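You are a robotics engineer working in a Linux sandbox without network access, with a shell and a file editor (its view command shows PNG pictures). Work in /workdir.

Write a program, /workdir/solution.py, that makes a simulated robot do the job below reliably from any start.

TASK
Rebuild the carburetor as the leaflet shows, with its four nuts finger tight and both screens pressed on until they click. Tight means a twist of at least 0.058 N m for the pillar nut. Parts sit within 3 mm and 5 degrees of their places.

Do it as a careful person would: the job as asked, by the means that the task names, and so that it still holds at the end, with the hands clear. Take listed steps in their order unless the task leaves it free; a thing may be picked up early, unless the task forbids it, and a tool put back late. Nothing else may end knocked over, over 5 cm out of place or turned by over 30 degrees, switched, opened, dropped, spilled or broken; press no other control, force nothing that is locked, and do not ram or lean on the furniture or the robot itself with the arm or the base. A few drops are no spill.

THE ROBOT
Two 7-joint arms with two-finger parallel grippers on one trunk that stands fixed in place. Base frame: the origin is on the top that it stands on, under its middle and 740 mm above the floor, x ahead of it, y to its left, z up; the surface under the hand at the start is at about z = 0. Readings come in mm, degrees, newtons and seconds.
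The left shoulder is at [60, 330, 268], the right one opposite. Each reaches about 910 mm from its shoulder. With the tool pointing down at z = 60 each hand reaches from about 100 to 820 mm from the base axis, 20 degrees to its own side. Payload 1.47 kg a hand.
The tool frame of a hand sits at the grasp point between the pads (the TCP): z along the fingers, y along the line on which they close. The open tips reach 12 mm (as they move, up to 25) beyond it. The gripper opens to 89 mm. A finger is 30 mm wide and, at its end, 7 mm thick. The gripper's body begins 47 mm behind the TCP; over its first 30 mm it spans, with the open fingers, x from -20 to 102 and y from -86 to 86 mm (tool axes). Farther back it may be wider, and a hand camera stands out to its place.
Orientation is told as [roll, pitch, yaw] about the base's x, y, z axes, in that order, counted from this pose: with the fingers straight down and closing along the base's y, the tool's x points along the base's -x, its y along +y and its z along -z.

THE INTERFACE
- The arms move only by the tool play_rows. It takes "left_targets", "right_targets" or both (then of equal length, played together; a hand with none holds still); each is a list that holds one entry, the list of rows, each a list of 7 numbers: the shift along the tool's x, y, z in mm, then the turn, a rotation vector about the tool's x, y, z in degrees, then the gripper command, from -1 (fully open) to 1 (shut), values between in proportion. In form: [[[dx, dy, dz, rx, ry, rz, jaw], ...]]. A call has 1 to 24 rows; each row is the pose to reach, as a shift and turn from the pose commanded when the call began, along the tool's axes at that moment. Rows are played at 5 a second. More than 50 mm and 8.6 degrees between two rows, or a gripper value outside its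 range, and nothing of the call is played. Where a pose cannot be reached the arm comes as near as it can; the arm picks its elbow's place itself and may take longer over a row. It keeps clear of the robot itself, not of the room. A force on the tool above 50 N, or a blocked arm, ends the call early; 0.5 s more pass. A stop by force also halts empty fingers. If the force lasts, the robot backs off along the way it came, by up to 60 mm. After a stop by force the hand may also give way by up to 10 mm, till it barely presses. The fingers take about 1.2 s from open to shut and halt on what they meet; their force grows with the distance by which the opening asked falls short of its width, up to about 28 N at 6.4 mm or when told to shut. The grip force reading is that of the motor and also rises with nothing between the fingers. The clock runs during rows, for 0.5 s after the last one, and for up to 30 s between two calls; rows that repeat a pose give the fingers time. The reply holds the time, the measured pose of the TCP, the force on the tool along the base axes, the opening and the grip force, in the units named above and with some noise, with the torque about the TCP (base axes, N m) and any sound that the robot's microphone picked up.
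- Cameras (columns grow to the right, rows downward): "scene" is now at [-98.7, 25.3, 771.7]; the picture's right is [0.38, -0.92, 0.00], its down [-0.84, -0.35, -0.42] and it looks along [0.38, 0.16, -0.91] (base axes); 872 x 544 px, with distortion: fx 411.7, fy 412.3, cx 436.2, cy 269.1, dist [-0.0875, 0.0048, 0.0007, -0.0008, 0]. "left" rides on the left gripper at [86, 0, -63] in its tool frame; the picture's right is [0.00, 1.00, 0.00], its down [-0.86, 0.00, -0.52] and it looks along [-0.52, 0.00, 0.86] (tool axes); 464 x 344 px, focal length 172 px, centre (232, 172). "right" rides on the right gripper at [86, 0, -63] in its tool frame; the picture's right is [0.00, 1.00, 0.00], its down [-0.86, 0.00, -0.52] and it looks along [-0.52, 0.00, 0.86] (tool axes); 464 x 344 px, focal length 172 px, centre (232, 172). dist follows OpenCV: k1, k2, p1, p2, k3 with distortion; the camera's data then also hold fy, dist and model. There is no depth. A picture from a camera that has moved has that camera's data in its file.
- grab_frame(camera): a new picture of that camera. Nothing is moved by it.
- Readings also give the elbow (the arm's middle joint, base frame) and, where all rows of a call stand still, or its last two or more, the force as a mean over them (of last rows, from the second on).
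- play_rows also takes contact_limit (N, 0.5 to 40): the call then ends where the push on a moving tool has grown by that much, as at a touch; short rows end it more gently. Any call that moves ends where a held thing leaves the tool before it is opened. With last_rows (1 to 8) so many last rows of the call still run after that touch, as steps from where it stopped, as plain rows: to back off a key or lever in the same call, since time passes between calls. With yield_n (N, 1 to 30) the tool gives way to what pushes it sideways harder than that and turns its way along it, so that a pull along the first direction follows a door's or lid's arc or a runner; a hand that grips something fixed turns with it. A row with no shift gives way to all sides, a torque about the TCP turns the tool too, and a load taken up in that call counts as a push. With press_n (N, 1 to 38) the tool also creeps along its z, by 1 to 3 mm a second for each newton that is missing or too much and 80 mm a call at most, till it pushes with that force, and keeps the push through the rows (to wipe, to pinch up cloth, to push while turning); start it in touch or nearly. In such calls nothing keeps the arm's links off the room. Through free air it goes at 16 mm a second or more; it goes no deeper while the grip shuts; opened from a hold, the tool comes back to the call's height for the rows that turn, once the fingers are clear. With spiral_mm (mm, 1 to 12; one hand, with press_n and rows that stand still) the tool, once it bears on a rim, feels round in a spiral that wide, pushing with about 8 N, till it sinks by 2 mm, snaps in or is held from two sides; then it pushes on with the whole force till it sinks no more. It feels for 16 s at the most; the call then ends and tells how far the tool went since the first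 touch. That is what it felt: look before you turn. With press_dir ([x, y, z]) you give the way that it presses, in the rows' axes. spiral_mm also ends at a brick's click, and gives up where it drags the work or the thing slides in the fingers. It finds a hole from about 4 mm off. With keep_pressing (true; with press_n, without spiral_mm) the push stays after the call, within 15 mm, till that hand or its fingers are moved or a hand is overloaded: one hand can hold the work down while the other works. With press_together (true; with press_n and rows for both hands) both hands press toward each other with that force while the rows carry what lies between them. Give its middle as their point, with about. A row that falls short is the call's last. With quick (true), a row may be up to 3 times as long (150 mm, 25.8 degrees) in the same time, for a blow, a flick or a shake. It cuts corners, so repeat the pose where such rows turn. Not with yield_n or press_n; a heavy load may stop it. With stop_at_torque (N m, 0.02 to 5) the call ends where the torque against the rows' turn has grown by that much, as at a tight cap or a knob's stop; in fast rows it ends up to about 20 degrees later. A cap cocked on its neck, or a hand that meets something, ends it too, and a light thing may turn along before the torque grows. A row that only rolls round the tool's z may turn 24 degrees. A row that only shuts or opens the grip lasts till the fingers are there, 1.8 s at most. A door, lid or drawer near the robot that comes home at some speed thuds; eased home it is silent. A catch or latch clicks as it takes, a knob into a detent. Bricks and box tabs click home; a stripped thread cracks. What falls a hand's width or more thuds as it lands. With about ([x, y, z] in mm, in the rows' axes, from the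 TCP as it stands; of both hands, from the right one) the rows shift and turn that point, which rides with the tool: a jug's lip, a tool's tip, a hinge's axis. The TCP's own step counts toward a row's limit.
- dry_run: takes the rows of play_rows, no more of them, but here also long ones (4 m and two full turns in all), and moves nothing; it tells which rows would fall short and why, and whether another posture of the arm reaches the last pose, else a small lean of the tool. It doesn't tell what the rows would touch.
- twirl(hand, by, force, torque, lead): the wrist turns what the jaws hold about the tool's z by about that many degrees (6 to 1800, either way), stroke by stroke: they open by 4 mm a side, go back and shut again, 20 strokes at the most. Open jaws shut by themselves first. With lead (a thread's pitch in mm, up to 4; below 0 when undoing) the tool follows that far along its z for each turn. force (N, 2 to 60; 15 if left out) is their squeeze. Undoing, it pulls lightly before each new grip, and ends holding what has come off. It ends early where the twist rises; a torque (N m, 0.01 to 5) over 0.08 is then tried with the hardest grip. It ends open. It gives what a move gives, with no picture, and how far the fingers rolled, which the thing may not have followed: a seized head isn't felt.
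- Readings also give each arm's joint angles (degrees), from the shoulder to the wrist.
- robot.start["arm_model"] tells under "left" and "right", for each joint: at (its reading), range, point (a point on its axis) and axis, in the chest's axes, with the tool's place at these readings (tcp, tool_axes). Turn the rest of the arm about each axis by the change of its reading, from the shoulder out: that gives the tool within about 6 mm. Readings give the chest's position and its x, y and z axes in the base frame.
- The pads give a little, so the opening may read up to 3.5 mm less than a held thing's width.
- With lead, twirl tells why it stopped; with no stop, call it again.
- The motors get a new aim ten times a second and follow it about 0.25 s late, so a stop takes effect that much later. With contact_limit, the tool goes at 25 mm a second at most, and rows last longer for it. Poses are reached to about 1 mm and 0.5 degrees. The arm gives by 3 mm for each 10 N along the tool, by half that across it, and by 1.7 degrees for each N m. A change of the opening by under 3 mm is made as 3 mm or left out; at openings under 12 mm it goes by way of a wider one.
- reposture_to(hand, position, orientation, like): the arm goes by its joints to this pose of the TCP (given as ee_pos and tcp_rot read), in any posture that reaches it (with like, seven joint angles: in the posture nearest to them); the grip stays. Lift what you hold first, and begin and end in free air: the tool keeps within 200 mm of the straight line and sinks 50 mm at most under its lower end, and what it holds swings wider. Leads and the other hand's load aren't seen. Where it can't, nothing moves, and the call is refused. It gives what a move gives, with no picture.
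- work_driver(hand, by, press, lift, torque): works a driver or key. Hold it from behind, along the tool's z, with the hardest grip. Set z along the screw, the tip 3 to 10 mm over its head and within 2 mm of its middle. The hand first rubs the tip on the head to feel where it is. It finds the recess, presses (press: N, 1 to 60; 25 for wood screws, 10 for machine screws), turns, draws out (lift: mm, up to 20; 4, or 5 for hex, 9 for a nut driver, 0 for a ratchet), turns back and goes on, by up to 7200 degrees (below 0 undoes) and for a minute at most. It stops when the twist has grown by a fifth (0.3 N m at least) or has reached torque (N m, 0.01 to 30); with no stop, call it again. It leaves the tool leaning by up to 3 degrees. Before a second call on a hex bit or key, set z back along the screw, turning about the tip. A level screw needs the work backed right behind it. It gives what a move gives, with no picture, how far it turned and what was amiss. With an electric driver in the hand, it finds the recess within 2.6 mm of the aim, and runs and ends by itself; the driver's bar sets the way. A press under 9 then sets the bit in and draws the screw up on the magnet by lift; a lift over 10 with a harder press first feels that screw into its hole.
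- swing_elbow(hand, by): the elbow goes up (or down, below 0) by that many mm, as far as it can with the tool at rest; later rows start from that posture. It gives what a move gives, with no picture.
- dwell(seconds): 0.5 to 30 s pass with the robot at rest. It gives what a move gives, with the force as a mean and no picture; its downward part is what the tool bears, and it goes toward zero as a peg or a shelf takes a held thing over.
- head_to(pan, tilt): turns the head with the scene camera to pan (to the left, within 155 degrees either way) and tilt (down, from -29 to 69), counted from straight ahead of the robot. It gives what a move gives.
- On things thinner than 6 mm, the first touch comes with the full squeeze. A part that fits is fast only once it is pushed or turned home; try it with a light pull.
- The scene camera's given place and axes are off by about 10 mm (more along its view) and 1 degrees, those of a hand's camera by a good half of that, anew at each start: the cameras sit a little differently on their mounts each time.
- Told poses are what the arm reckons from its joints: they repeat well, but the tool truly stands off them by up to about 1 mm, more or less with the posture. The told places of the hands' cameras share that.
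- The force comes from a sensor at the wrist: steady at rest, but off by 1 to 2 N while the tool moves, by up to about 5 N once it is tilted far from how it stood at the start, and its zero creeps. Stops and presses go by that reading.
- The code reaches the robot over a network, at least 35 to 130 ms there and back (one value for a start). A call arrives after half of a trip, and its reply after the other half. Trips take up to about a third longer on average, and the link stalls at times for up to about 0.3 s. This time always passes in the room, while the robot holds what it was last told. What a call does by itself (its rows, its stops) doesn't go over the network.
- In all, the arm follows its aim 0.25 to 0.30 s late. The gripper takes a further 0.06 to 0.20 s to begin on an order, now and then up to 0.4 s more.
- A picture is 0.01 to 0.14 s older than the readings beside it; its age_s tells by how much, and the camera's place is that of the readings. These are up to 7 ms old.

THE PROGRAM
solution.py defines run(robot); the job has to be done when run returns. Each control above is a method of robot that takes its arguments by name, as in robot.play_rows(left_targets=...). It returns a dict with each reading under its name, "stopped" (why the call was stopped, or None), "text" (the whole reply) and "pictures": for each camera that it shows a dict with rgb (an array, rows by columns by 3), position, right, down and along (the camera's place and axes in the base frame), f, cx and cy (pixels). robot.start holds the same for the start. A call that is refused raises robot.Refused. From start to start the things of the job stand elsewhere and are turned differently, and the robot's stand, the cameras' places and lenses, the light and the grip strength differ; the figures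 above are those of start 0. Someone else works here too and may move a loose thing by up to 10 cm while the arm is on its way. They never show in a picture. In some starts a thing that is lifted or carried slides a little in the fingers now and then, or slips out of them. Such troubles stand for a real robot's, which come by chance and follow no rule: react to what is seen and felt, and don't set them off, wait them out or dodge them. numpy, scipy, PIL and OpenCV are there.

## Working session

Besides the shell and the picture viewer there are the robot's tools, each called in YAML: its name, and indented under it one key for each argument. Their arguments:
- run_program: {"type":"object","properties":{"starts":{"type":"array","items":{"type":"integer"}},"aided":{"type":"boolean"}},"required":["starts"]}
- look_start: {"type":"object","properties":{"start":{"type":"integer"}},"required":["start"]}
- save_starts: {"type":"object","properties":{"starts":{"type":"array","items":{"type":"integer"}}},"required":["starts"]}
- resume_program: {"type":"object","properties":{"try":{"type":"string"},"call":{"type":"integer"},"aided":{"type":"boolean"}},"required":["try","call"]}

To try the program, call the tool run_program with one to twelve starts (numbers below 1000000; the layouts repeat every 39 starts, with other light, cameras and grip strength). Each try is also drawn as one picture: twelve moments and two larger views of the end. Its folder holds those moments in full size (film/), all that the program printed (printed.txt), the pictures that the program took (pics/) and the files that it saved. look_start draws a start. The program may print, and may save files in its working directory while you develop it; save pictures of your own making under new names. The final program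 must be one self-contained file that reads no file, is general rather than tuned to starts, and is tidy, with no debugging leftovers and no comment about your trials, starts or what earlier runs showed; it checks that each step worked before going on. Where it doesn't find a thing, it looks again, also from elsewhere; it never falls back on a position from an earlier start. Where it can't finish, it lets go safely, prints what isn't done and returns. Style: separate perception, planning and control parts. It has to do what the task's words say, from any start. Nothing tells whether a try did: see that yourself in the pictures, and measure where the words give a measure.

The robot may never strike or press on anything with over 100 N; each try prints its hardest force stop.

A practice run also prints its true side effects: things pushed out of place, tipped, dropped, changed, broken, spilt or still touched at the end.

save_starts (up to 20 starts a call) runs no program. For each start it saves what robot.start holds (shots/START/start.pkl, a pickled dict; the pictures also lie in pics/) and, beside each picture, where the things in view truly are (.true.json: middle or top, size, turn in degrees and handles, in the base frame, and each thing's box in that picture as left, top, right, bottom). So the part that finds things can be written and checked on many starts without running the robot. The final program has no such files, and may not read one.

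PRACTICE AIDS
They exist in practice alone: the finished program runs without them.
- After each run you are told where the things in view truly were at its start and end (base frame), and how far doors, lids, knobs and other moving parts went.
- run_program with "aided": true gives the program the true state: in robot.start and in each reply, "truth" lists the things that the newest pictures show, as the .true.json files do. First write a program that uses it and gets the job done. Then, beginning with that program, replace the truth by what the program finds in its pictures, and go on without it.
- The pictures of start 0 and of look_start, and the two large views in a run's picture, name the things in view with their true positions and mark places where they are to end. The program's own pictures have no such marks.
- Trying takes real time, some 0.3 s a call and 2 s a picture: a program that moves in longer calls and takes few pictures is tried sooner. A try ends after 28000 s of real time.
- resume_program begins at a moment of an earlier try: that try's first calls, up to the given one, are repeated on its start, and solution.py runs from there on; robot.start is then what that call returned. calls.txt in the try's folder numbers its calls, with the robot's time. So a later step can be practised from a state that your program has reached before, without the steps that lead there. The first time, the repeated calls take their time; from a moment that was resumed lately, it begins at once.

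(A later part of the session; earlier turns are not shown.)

View /tmp/m.png

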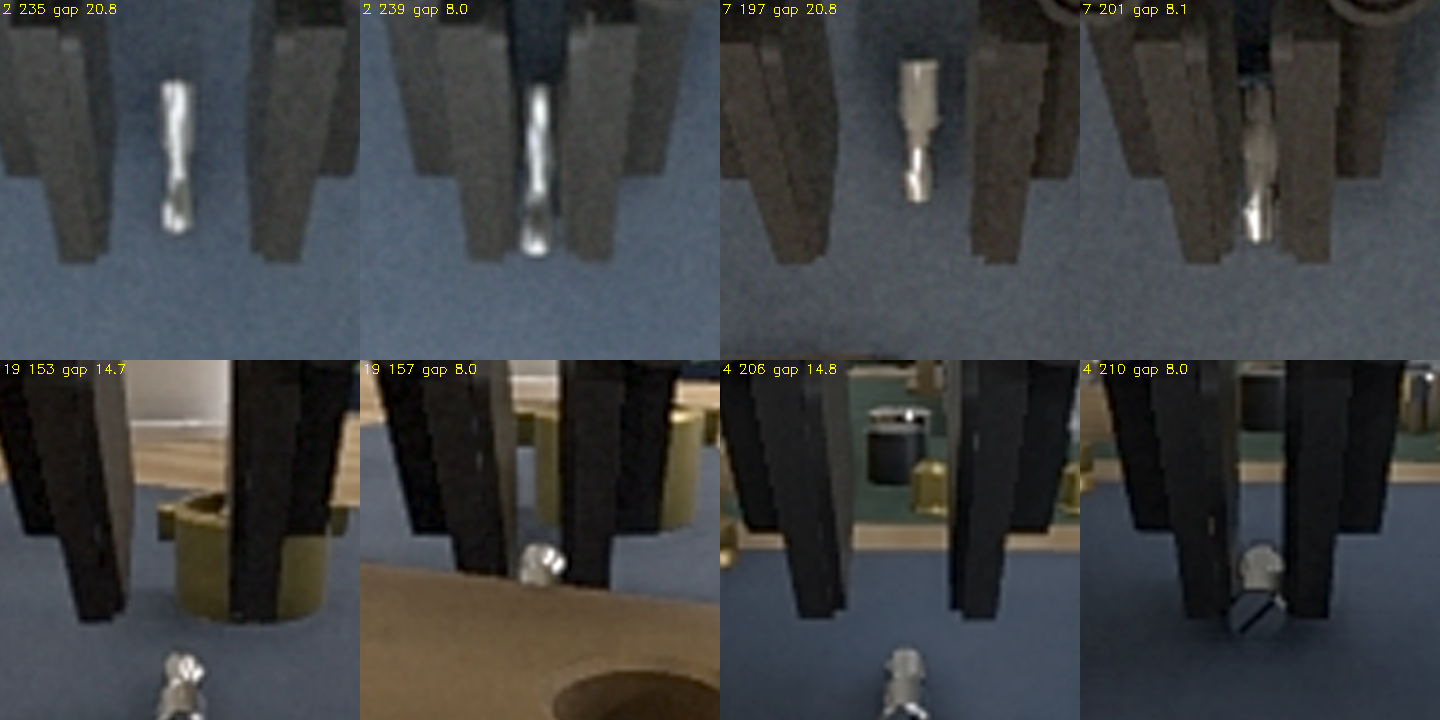

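```bash
cd /workdir/dev; wc -l p*.py; cat p0_head.py p1_shape.py
```

```text
   136 p0_head.py
   304 p1_shape.py
    38 p2_hand.py
   571 p3_view.py
   707 p4_plan.py
   172 p5_arm.py
   152 p6_crew.py
   395 p7_job.py
  2475 total
"""Rebuilds the carburetor: finds the body and its parts, then fits them in the leaflet's order.

Lengths are in mm and angles in degrees. A pose is a 4 x 4 matrix in the robot's base frame.
"""
from collections.abc import Callable
from copy import copy
from dataclasses import dataclass, replace
from functools import cached_property, lru_cache

import cv2
import numpy as np
from scipy.spatial.transform import Rotation

# ======================================================================================
# Geometry
# ======================================================================================

UP = np.array([0.0, 0.0, 1.0])


def unit(v):
    return v / np.maximum(np.linalg.norm(v, axis=-1, keepdims=True), 1e-12)


def wrap(angle, period=360):
    return (angle + period / 2) % period - period / 2


def pose_of(position=(0, 0, 0), axes=np.eye(3)):
    pose = np.eye(4)
    pose[:3, :3], pose[:3, 3] = axes, position
    return pose


def shift(x=0.0, y=0.0, z=0.0):
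    return pose_of((x, y, z))


def turn(x=0.0, y=0.0, z=0.0):
    """The turn by a rotation vector."""
    return pose_of(axes=Rotation.from_rotvec([x, y, z], degrees=True).as_matrix())


def inverse(pose):
    return pose_of(-pose[:3, :3].T @ pose[:3, 3], pose[:3, :3].T)


def carry(pose, points):
    """Points given in a pose's frame, or in each of a stack of poses, told in the outer frame."""
    moved = np.asarray(points, float) @ np.swapaxes(pose[..., :3, :3], -1, -2)
    return moved + (pose[:3, 3] if pose.ndim == 2 else pose[:, None, :3, 3])


def nudged(pose, step):
    """The pose shifted by step[:3] and turned about its own origin by step[3:], in the outer axes."""
    return pose_of(pose[:3, 3] + step[:3], turn(*step[3:6])[:3, :3] @ pose[:3, :3])


def tipped(pose, about, by):
    """The pose turned round a point by a rotation vector."""
    return shift(*about) @ turn(*by) @ shift(*-about) @ pose


def raised(pose, by):
    return shift(z=by) @ pose


def between(a, b, share):
    """The pose that lies that share of the way from a to b."""
    return nudged(a, share * np.r_[b[:3, 3] - a[:3, 3], rotation_vector(b @ inverse(a))])


def rotation_vector(pose):
    return Rotation.from_matrix(pose[:3, :3]).as_rotvec(degrees=True)


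def heading(pose):
    return np.degrees(np.arctan2(pose[1, 0], pose[0, 0]))


def lean(pose):
    """The angle between a pose's z and the vertical, either way up."""
    return np.degrees(np.arccos(min(1.0, abs(pose[2, 2]))))


def apart(a, b):
    """The level distance between two poses."""
    return float(np.linalg.norm(a[:2, 3] - b[:2, 3]))


class Box:
    """A solid between two corners."""

    def __init__(self, low, high):
        self.low, self.high = np.minimum(low, high), np.maximum(low, high)
        self.middle, self.half = (self.low + self.high) / 2, (self.high - self.low) / 2
        self.span = np.linalg.norm(np.abs(self.middle) + self.half)

    def skin(self, pitch):
        """Points spread over the box's faces."""
        ticks = [np.linspace(-1, 1, max(2, int(np.ceil(2 * half / pitch)) + 1)) for half in self.half]
        grid = np.stack(np.meshgrid(*ticks), -1).reshape(-1, 3)
        return self.middle + self.half * grid[np.abs(grid).max(1) == 1]

    def distance(self, points):
        d = np.abs(points - self.middle) - self.half
        return np.linalg.norm(np.maximum(d, 0), axis=-1) + np.minimum(d.max(-1), 0)

    def blocks(self, eye, points):
        """Which points the box hides from the eye."""
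        way = points - eye
        way = np.where(np.abs(way) < 1e-9, 1e-9, way)
        a, b = (self.low - eye) / way, (self.high - eye) / way
        enter, leave = np.minimum(a, b).max(-1), np.maximum(a, b).min(-1)
        return (enter < leave) & (enter < 1) & (leave > 0)


class Drum:
    """An upright cylinder, cone or tube."""

    def __init__(self, radius, foot, top, bore=0.0, top_radius=None, at=(0, 0)):
        self.radius, self.foot, self.top, self.bore, self.at = radius, foot, top, bore, np.array(at, float)
        self.top_radius = radius if top_radius is None else top_radius
        widest = max(radius, self.top_radius)
        self.low, self.high = np.r_[self.at - widest, foot], np.r_[self.at + widest, top]
        self.span = np.hypot(np.hypot(*at) + widest, max(abs(foot), abs(top)))

    def distance(self, points):
        r, z = np.linalg.norm(points[..., :2] - self.at, axis=-1), points[..., 2]
        side = r - np.interp(z, (self.foot, self.top), (self.radius, self.top_radius))
        if self.bore:
            side = np.maximum(side, self.bore - r)
        end = np.maximum(self.foot - z, z - self.top)
        return np.hypot(np.maximum(side, 0), np.maximum(end, 0)) + np.minimum(np.maximum(side, end), 0)


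# ======================================================================================
# What the things look like
# ======================================================================================

DARK_INSIDE, DARK_OUTSIDE, EITHER = 1, -1, 0


def ring(radius, z, at=(0, 0), shade=EITHER, skip=0.0):
    """Edge samples round a level circle: rows of point, tangent and the side that is darker."""
    a = np.linspace(0, 2 * np.pi, int(np.clip(radius * 3, 16, 48)), endpoint=False) + 0.05
    a = a[np.abs(np.sin(a)) >= skip]
    o = np.zeros_like(a)
    return np.c_[at[0] + radius * np.cos(a), at[1] + radius * np.sin(a), o + z, -np.sin(a), np.cos(a), o, o + shade]


def line(start, end, shade=EITHER, pitch=3.0):
    start, way = np.array(start, float), np.subtract(end, start)
    count = max(2, round(np.linalg.norm(way) / pitch))
    points = start + way * ((np.arange(count) + 0.5) / count)[:, None]
    return np.c_[points, np.tile([*unit(way), shade], (count, 1))]


def frame(x0, x1, y0, y1, z, corner=0.0, shade=EITHER, pitch=3.0):
    """Edge samples along a level rectangle, without its rounded corners."""
    c = corner
    sides = [((x0 + c, y0), (x1 - c, y0)), ((x1, y0 + c), (x1, y1 - c)),
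             ((x1 - c, y1), (x0 + c, y1)), ((x0, y1 - c), (x0, y0 + c))]
    return np.vstack([line((*a, z), (*b, z), shade, pitch) for a, b in sides])


class Shape:
    """The solids that make up a thing, and the edges that a camera can see on it."""

    def __init__(self, solids, edges=(np.zeros((0, 7)),), walls=(), coiled=False):
        self.solids, self.edges, self.walls = solids, np.vstack(edges), walls
        self.coiled, self.fuzzy = coiled, False
        self.span = max(solid.span for solid in solids)
        self.bounds = Box(np.min([solid.low for solid in solids], 0), np.max([solid.high for solid in solids], 0))
        self.radius = self.bounds.half[:2].max() * (1.25 if self.bounds.half[:2].min() > 60 else 1)

    def distance(self, points):
        return np.min([solid.distance(points) for solid in self.solids], axis=0)

    @cached_property
    def core(self):
        """Points spread through the inside."""
        ticks = np.linspace(-0.9, 0.9, 9)
        grid = self.bounds.middle + self.bounds.half * np.stack(np.meshgrid(ticks, ticks, ticks), -1).reshape(-1, 3)
        return grid[self.distance(grid) < -0.5]

    @cached_property
    def fallen(self):
        """The same thing with the edges that show when it lies on its side or stands on its head."""
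        solids, edges, walls, rims = [], [], [], set()
        for solid in self.solids:
            if isinstance(solid, Drum):
                solids.append(Drum(solid.radius, solid.foot, solid.top, 0, solid.top_radius, solid.at))
                rims ^= {(solid.radius, solid.foot, tuple(solid.at)), (solid.top_radius, solid.top, tuple(solid.at))}
                walls += 2 * [(solids[-1], EITHER)]
            else:
                solids.append(solid)
                corners = solid.skin(np.inf)
                edges += [line(a, b) for a in corners for b in corners if (a < b).sum() == 1 and (a <= b).all()]
        shape = Shape(solids, edges + [ring(*rim)[::2] for rim in sorted(rims)], walls)
        shape.fuzzy = self.coiled
        return shape

    def grounded(self, pose, floor=0.0):
        """The pose raised or lowered until the thing touches a level surface."""
        return raised(pose, floor - carry(pose, self.fallen.edges[:, :3])[:, 2].min())

    def resting(self, tilt, roll=0):
        """The pose in which the thing rests, tipped over that far, with its middle over the origin."""
        return self.grounded(turn(y=tilt) @ turn(z=roll) @ shift(*-self.bounds.middle))

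    def lengthwise(self, pose):
        """The level step that takes the thing, in that pose, just past its own end."""
        return max(2.2 * self.bounds.half[:, None] * pose[:3, :3].T * [1, 1, 0], key=np.linalg.norm)

    def seen_from(self, eye):
        """The fixed edges and the flanks of round walls that the thing itself doesn't hide."""
        edges = [self.edges]
        for wall, shade in self.walls:
            x, y = eye[:2] - wall.at
            spread = np.arccos(min(1.0, wall.radius / max(np.hypot(x, y), 1e-6)))
            for side in (1, -1):
                a = np.arctan2(y, x) + side * spread
                ends = [(*(wall.at + radius * np.array([np.cos(a), np.sin(a)])), z)
                        for radius, z in ((wall.radius, wall.foot), (wall.top_radius, wall.top))]
                edges.append(line(*ends[::side], shade, 2.0))
        edges = np.vstack(edges)
        steps = np.geomspace(0.8, 70, 20)[:, None, None]
        rays = edges[:, :3] + steps * unit(eye - edges[:, :3])
        return edges[self.distance(rays).min(0) > -0.25]


# The body's frame lies on its top face between the barrels, with x toward the float chamber.
DECK = 118.0
BARRELS = [(0, 45), (0, -45)]
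MAIN_WELLS = [(17, 10.5), (17, -10.5)]
IDLE_WELLS = [(-14, 10.5), (-14, -10.5)]
PUMP_WELL = (72, -45)
CHAMBER = (70.2, 23)
STUDS = [(42, 45), (42, -45), (-42, 45), (-42, -45)]
BARE_DECK = [(38, 0, 0), (-35, 0, 0), (38, 20, 0), (-35, 20, 0), (45, -20, 0)]
STUD_TOP = 16.0
COVER_THICK = 6.0
FLANGE_THICK = 5.0


def body_shape():
    edges = [frame(-52, 92, -74, 74, 0, 13, pitch=5), frame(54.4, 86, -11.8, 57.8, 0, 2, DARK_INSIDE),
             ring(8.4, -1, PUMP_WELL, DARK_INSIDE)]
    edges += [ring(19.2, -1, at, DARK_INSIDE, skip=0.35) for at in BARRELS]
    edges += [ring(5.6, -1, at, DARK_INSIDE) for at in MAIN_WELLS]
    edges += [ring(4.7, -1, at, DARK_INSIDE) for at in IDLE_WELLS]
    return Shape([Drum(3.5, 0, STUD_TOP, at=at) for at in STUDS], edges)


def choke_shape():
    return Shape([Drum(18.3, 0, 26, 16.5)],
                 [ring(18.3, 25.5, shade=DARK_INSIDE), ring(18.3, 0.6, shade=DARK_INSIDE)],
                 [(Drum(18.3, 1, 25), DARK_INSIDE)])


def booster_shape():
    edges = [ring(15.6, 24, shade=DARK_INSIDE, skip=0.2), ring(18.3, 23, skip=0.3), ring(18.3, 0.7),
             ring(7.3, 23, shade=DARK_OUTSIDE, skip=0.35), ring(5.6, 23, shade=DARK_INSIDE)]
    for s in (1, -1):
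        edges.append(line((s * 22.8, -3.5, 24), (s * 22.8, 3.5, 24), pitch=1.4))
        for t in (1, -1):
            edges.append(line((s * 19, t * 4, 24), (s * 22.5, t * 4, 24), pitch=1.2))
            edges.append(line((s * 8.5, t * 1.6, 22), (s * 14.5, t * 1.6, 22), pitch=2.0))
    tabs = [Box((s * 17, -3.5, 16), (s * 22.8, 3.5, 23.5)) for s in (1, -1)]
    return Shape([Drum(18.3, 0, 23.5, 15.8), Drum(7.2, 4, 22.5, 5.7), *tabs], edges, [(Drum(18.3, 1, 22), EITHER)])


def turned(*profile):
    """The solids of a turned part, from pairs of radius and height."""
    return [Drum(r0, z0, z1, top_radius=r1) for (r0, z0), (r1, z1) in zip(profile, profile[1:]) if z1 > z0]


def emulsion_shape():
    return Shape(turned((4.6, 0), (4.6, 5), (3.6, 7), (3.6, 34), (5, 36), (5, 48)), [ring(5, 47.6)],
                 [(Drum(5, 35, 47), EITHER), (Drum(3.5, 21, 31), EITHER)])


def jet_shape():
    return Shape(turned((3.4, 0), (3.4, 5), (2.2, 9), (2.2, 11), (3.9, 17), (3.9, 28)), [ring(4.05, 27.5)],
                 [(Drum(4.05, 17, 27), EITHER)])


def float_shape():
    return Shape([Box((-32.3, -13.3, 0.7), (32.3, 13.3, 23.1)), Drum(2.5, 25, 34)],
                 [frame(-20, 20, -4.2, 4.2, 26.9, 0.7, DARK_OUTSIDE, 2), frame(-32.3, 32.3, -13.3, 13.3, 23.1, 4, DARK_INSIDE, 4),
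                  frame(-32.3, 32.3, -13.3, 13.3, 2, 4, DARK_INSIDE, 4)])


def spring_shape():
    return Shape([Drum(6.6, 0, 19.6)], [ring(7.5, 19.4), ring(5.2, 19.4, shade=DARK_INSIDE), ring(7.5, 0.8)],
                 [(Drum(7.5, 1, 19), EITHER)], coiled=True)


def plunger_shape():
    return Shape([Drum(5.3, 26, 36), Drum(3.8, 12, 26), Drum(7.9, 0, 12)],
                 [ring(5.3, 35.3), ring(7.9, 12), ring(7.9, 0.8)],
                 [(Drum(5.3, 27, 35), EITHER), (Drum(3.9, 14, 24), EITHER), (Drum(7.9, 1, 11), EITHER)])


def cover_shape():
    t = COVER_THICK
    edges = [frame(-52, 92, -74, 74, t, 13, pitch=6), ring(6.5, t, PUMP_WELL, DARK_INSIDE),
             ring(4.9, 24, (10, 0), DARK_INSIDE)]
    edges += [ring(18.2, t, at) for at in BARRELS] + [ring(3.5, t, at, DARK_INSIDE) for at in STUDS]
    return Shape([Box((-52, -74, 0), (92, 74, t)), Box((-6, -11, 0), (46, 11, 24)),
                  Box((56, -10, 0), (84, 56, 14)), Drum(7, 0, 33, at=CHAMBER)], edges)


def trumpet_shape():
    def flange(z):
        edges = []
        for s in (1, -1):
            ear = ring(8.5, z, (s * 42, 0))
            edges += [ring(3.2, z, (s * 42, 0)), ear[s * ear[:, 0] > 44]]
            edges += [line((s * 10, k * 22.6, z), (s * 44.5, k * 8.1, z)) for k in (1, -1)]
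        return edges

    t, bell = FLANGE_THICK, turned((20, FLANGE_THICK), (20, 22), (24.5, 32), (24.5, 35.5))
    solids = [*bell, Drum(24, 0, t), *(Box((-x, -y, 0), (x, y, t)) for x, y in ((50, 5.5), (38, 10.5), (27, 15)))]
    shape = Shape(solids, [ring(24.6, 35.3), *flange(t)])
    shape.fallen = Shape(solids, [ring(24.6, 35.5), *flange(t), *flange(0)], 2 * [(drum, EITHER) for drum in bell])
    return shape


def nut_shape():
    corners = [(6.9 * np.cos(a), 6.9 * np.sin(a)) for a in np.radians(np.arange(0, 361, 60))]
    ridges = [line((*a, 5), (*a, 44), pitch=4) for a in corners[:6]]

    def hexagon(z, pitch):
        return [line((*a, z), (*b, z), pitch=pitch) for a, b in zip(corners, corners[1:])]

    solids = [Drum(6.2, 0, 46), Drum(5, 46, 49, top_radius=2)]
    shape = Shape([*solids, Drum(7.4, 0, 1.5)], [ring(7.5, 1.5), *hexagon(46, 1.6), *ridges])
    # Only the flange and the dome tell one end of a fallen nut from the other.
    profile = np.array([(5.8, 0, 46.8), (4.2, 0, 48.6), (2, 0, 49.8), (0, 0, 50.1)])
    dome = [line(*carry(turn(z=side), profile[k:k + 2]), pitch=1) for side in (60, 240) for k in range(3)]
    shape.fallen = Shape([*solids, Drum(7.9, 0, 1.5)], [ring(8, 1.5), ring(8, 0.1), *hexagon(47, 3), *ridges, *dome])
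    return shape


def screen_shape():
    return Shape([Drum(28, 0, 12), Drum(23, 12, 15), Drum(22, 15, 21, top_radius=8)],
                 [ring(28, 12, shade=DARK_INSIDE), ring(28, 0.4, shade=DARK_INSIDE), ring(23.1, 15.5, shade=DARK_OUTSIDE)])


RACK_HOLES = [(x, 0) for x in (-69, -23, 23, 69)]
RACK_FLOOR = 4.0


def jet_block_shape():
    holes = [ring(5.4, 21.5, at, DARK_INSIDE) for at in RACK_HOLES]
    return Shape([Box((-88, -18.5, 0), (88, 18.5, 21.5))], [frame(-88, 88, -18.5, 18.5, 21.5, 2, pitch=5), *holes])


def nut_block_shape():
    holes = [ring(8.9, 15.5, (x, y), DARK_INSIDE) for x in (-24, 24) for y in (-24, 24)]
    return Shape([Box((-43, -43, 0), (43, 43, 15.5))], [frame(-43, 43, -43, 43, 15.5, 2, pitch=5), *holes])


@dataclass(frozen=True, eq=False)
class Kind:
    """A sort of thing on the bench."""
    name: str
    shape: Shape
    count: int
    level: float         # the height at which its clearest edges lie
    period: int = 0      # the turn after which it looks the same; 0 if it is round
    colours: Box = None  # the range of its brightness, warmth and redness, where that helps to tell it
    falls: tuple = ()    # the other ways in which it can come to rest, each a tilt and a roll


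BRASS = Box((-1.6, 0.33, -0.05), (0.5, 1.0, 0.4))
STEEL = Box((-1.3, -0.35, -0.2), (0.6, 0.5, 0.2))
BLACK = Box((-3.0, -0.2, -0.1), (-0.7, 0.32, 0.16))
ON_SIDE, ON_HEAD = (90, 0), (180, 0)
CHOKE = Kind("choke tube", choke_shape(), 2, 25.5, 0, BLACK, (ON_SIDE,))
BOOSTER = Kind("booster venturi", booster_shape(), 2, 23.5, 180, BRASS, ((90, 90), (90, 45), (90, 135), ON_HEAD))
EMULSION = Kind("emulsion tube", emulsion_shape(), 2, 47.6, 0, BRASS, (ON_SIDE,))
JET = Kind("idle jet", jet_shape(), 2, 27.5, 0, STEEL, ((89, 0),))
FLOAT = Kind("float", float_shape(), 1, 25.0, 180, BLACK, ((90, 90), ON_HEAD))
SPRING = Kind("pump spring", spring_shape(), 1, 19.2, 0, STEEL, (ON_SIDE,))
PLUNGER = Kind("pump plunger", plunger_shape(), 1, 35.3, 0, BRASS, ((96, 0),))
COVER = Kind("cover", cover_shape(), 1, COVER_THICK, 360)
TRUMPET = Kind("trumpet", trumpet_shape(), 2, 35.3, 180, None, ((90, 67), (90, 113), ON_HEAD))
NUT = Kind("pillar nut", nut_shape(), 4, 46.0, 60, STEEL, ((92, 30),))
SCREEN = Kind("screen", screen_shape(), 2, 12.0)
JET_BLOCK = Kind("jet block", jet_block_shape(), 1, 21.5, 180)
NUT_BLOCK = Kind("nut block", nut_block_shape(), 1, 15.5, 90)
LARGE_KINDS = [COVER, JET_BLOCK, NUT_BLOCK, TRUMPET, SCREEN, FLOAT, BOOSTER, CHOKE]
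SMALL_KINDS = [NUT, EMULSION, SPRING, PLUNGER, JET]
PARTS = [kind for kind in LARGE_KINDS + SMALL_KINDS if kind not in (JET_BLOCK, NUT_BLOCK)]


@dataclass(eq=False)
class Thing:
    shape: Shape
    pose: np.ndarray
    kind: Kind = None

    @property
    def upright(self):
        return self.pose[2, 2] > 0.75

    @property
    def on_side(self):
        return abs(self.pose[2, 2]) <= 0.75

    @property
    def middle(self):
        return carry(self.pose, self.shape.bounds.middle)

    def distance(self, points):
        return self.shape.distance(carry(inverse(self.pose), points))


@dataclass(frozen=True, eq=False)
class Ground:
    """A level surface on which a loose part may come to rest."""
    height: float
    holds: Callable       # tells which places lie over it
    thing: Thing = None   # what it belongs to, unless it is the bench


BODY = body_shape()
BODY_BLOCK = Shape([Box((-52, -74, -11), (92, 74, 0)), Box((-37, -77, -DECK), (32, 77, 0)), Box((30, -60, -52), (90, 63, 0)),
                    Box((-50.5, -85.5, -DECK), (80.5, 85.5, 10.5 - DECK)), Box((-26, -83, -77), (11, -74, -26))] + BODY.solids)

# The leaflet's frame lies at the middle of its lower edge and leans back with it.
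LEAFLET_LEAN = turn(y=30)
LEAFLET = Shape([Box((0.5, -210, 0), (10, 210, 311))],
                [line((0, -210, 0), (0, 210, 0), pitch=8), line((0, 210, 0), (0, 210, 130), pitch=5),
                 line((0, -210, 130), (0, -210, 0), pitch=5)])
```

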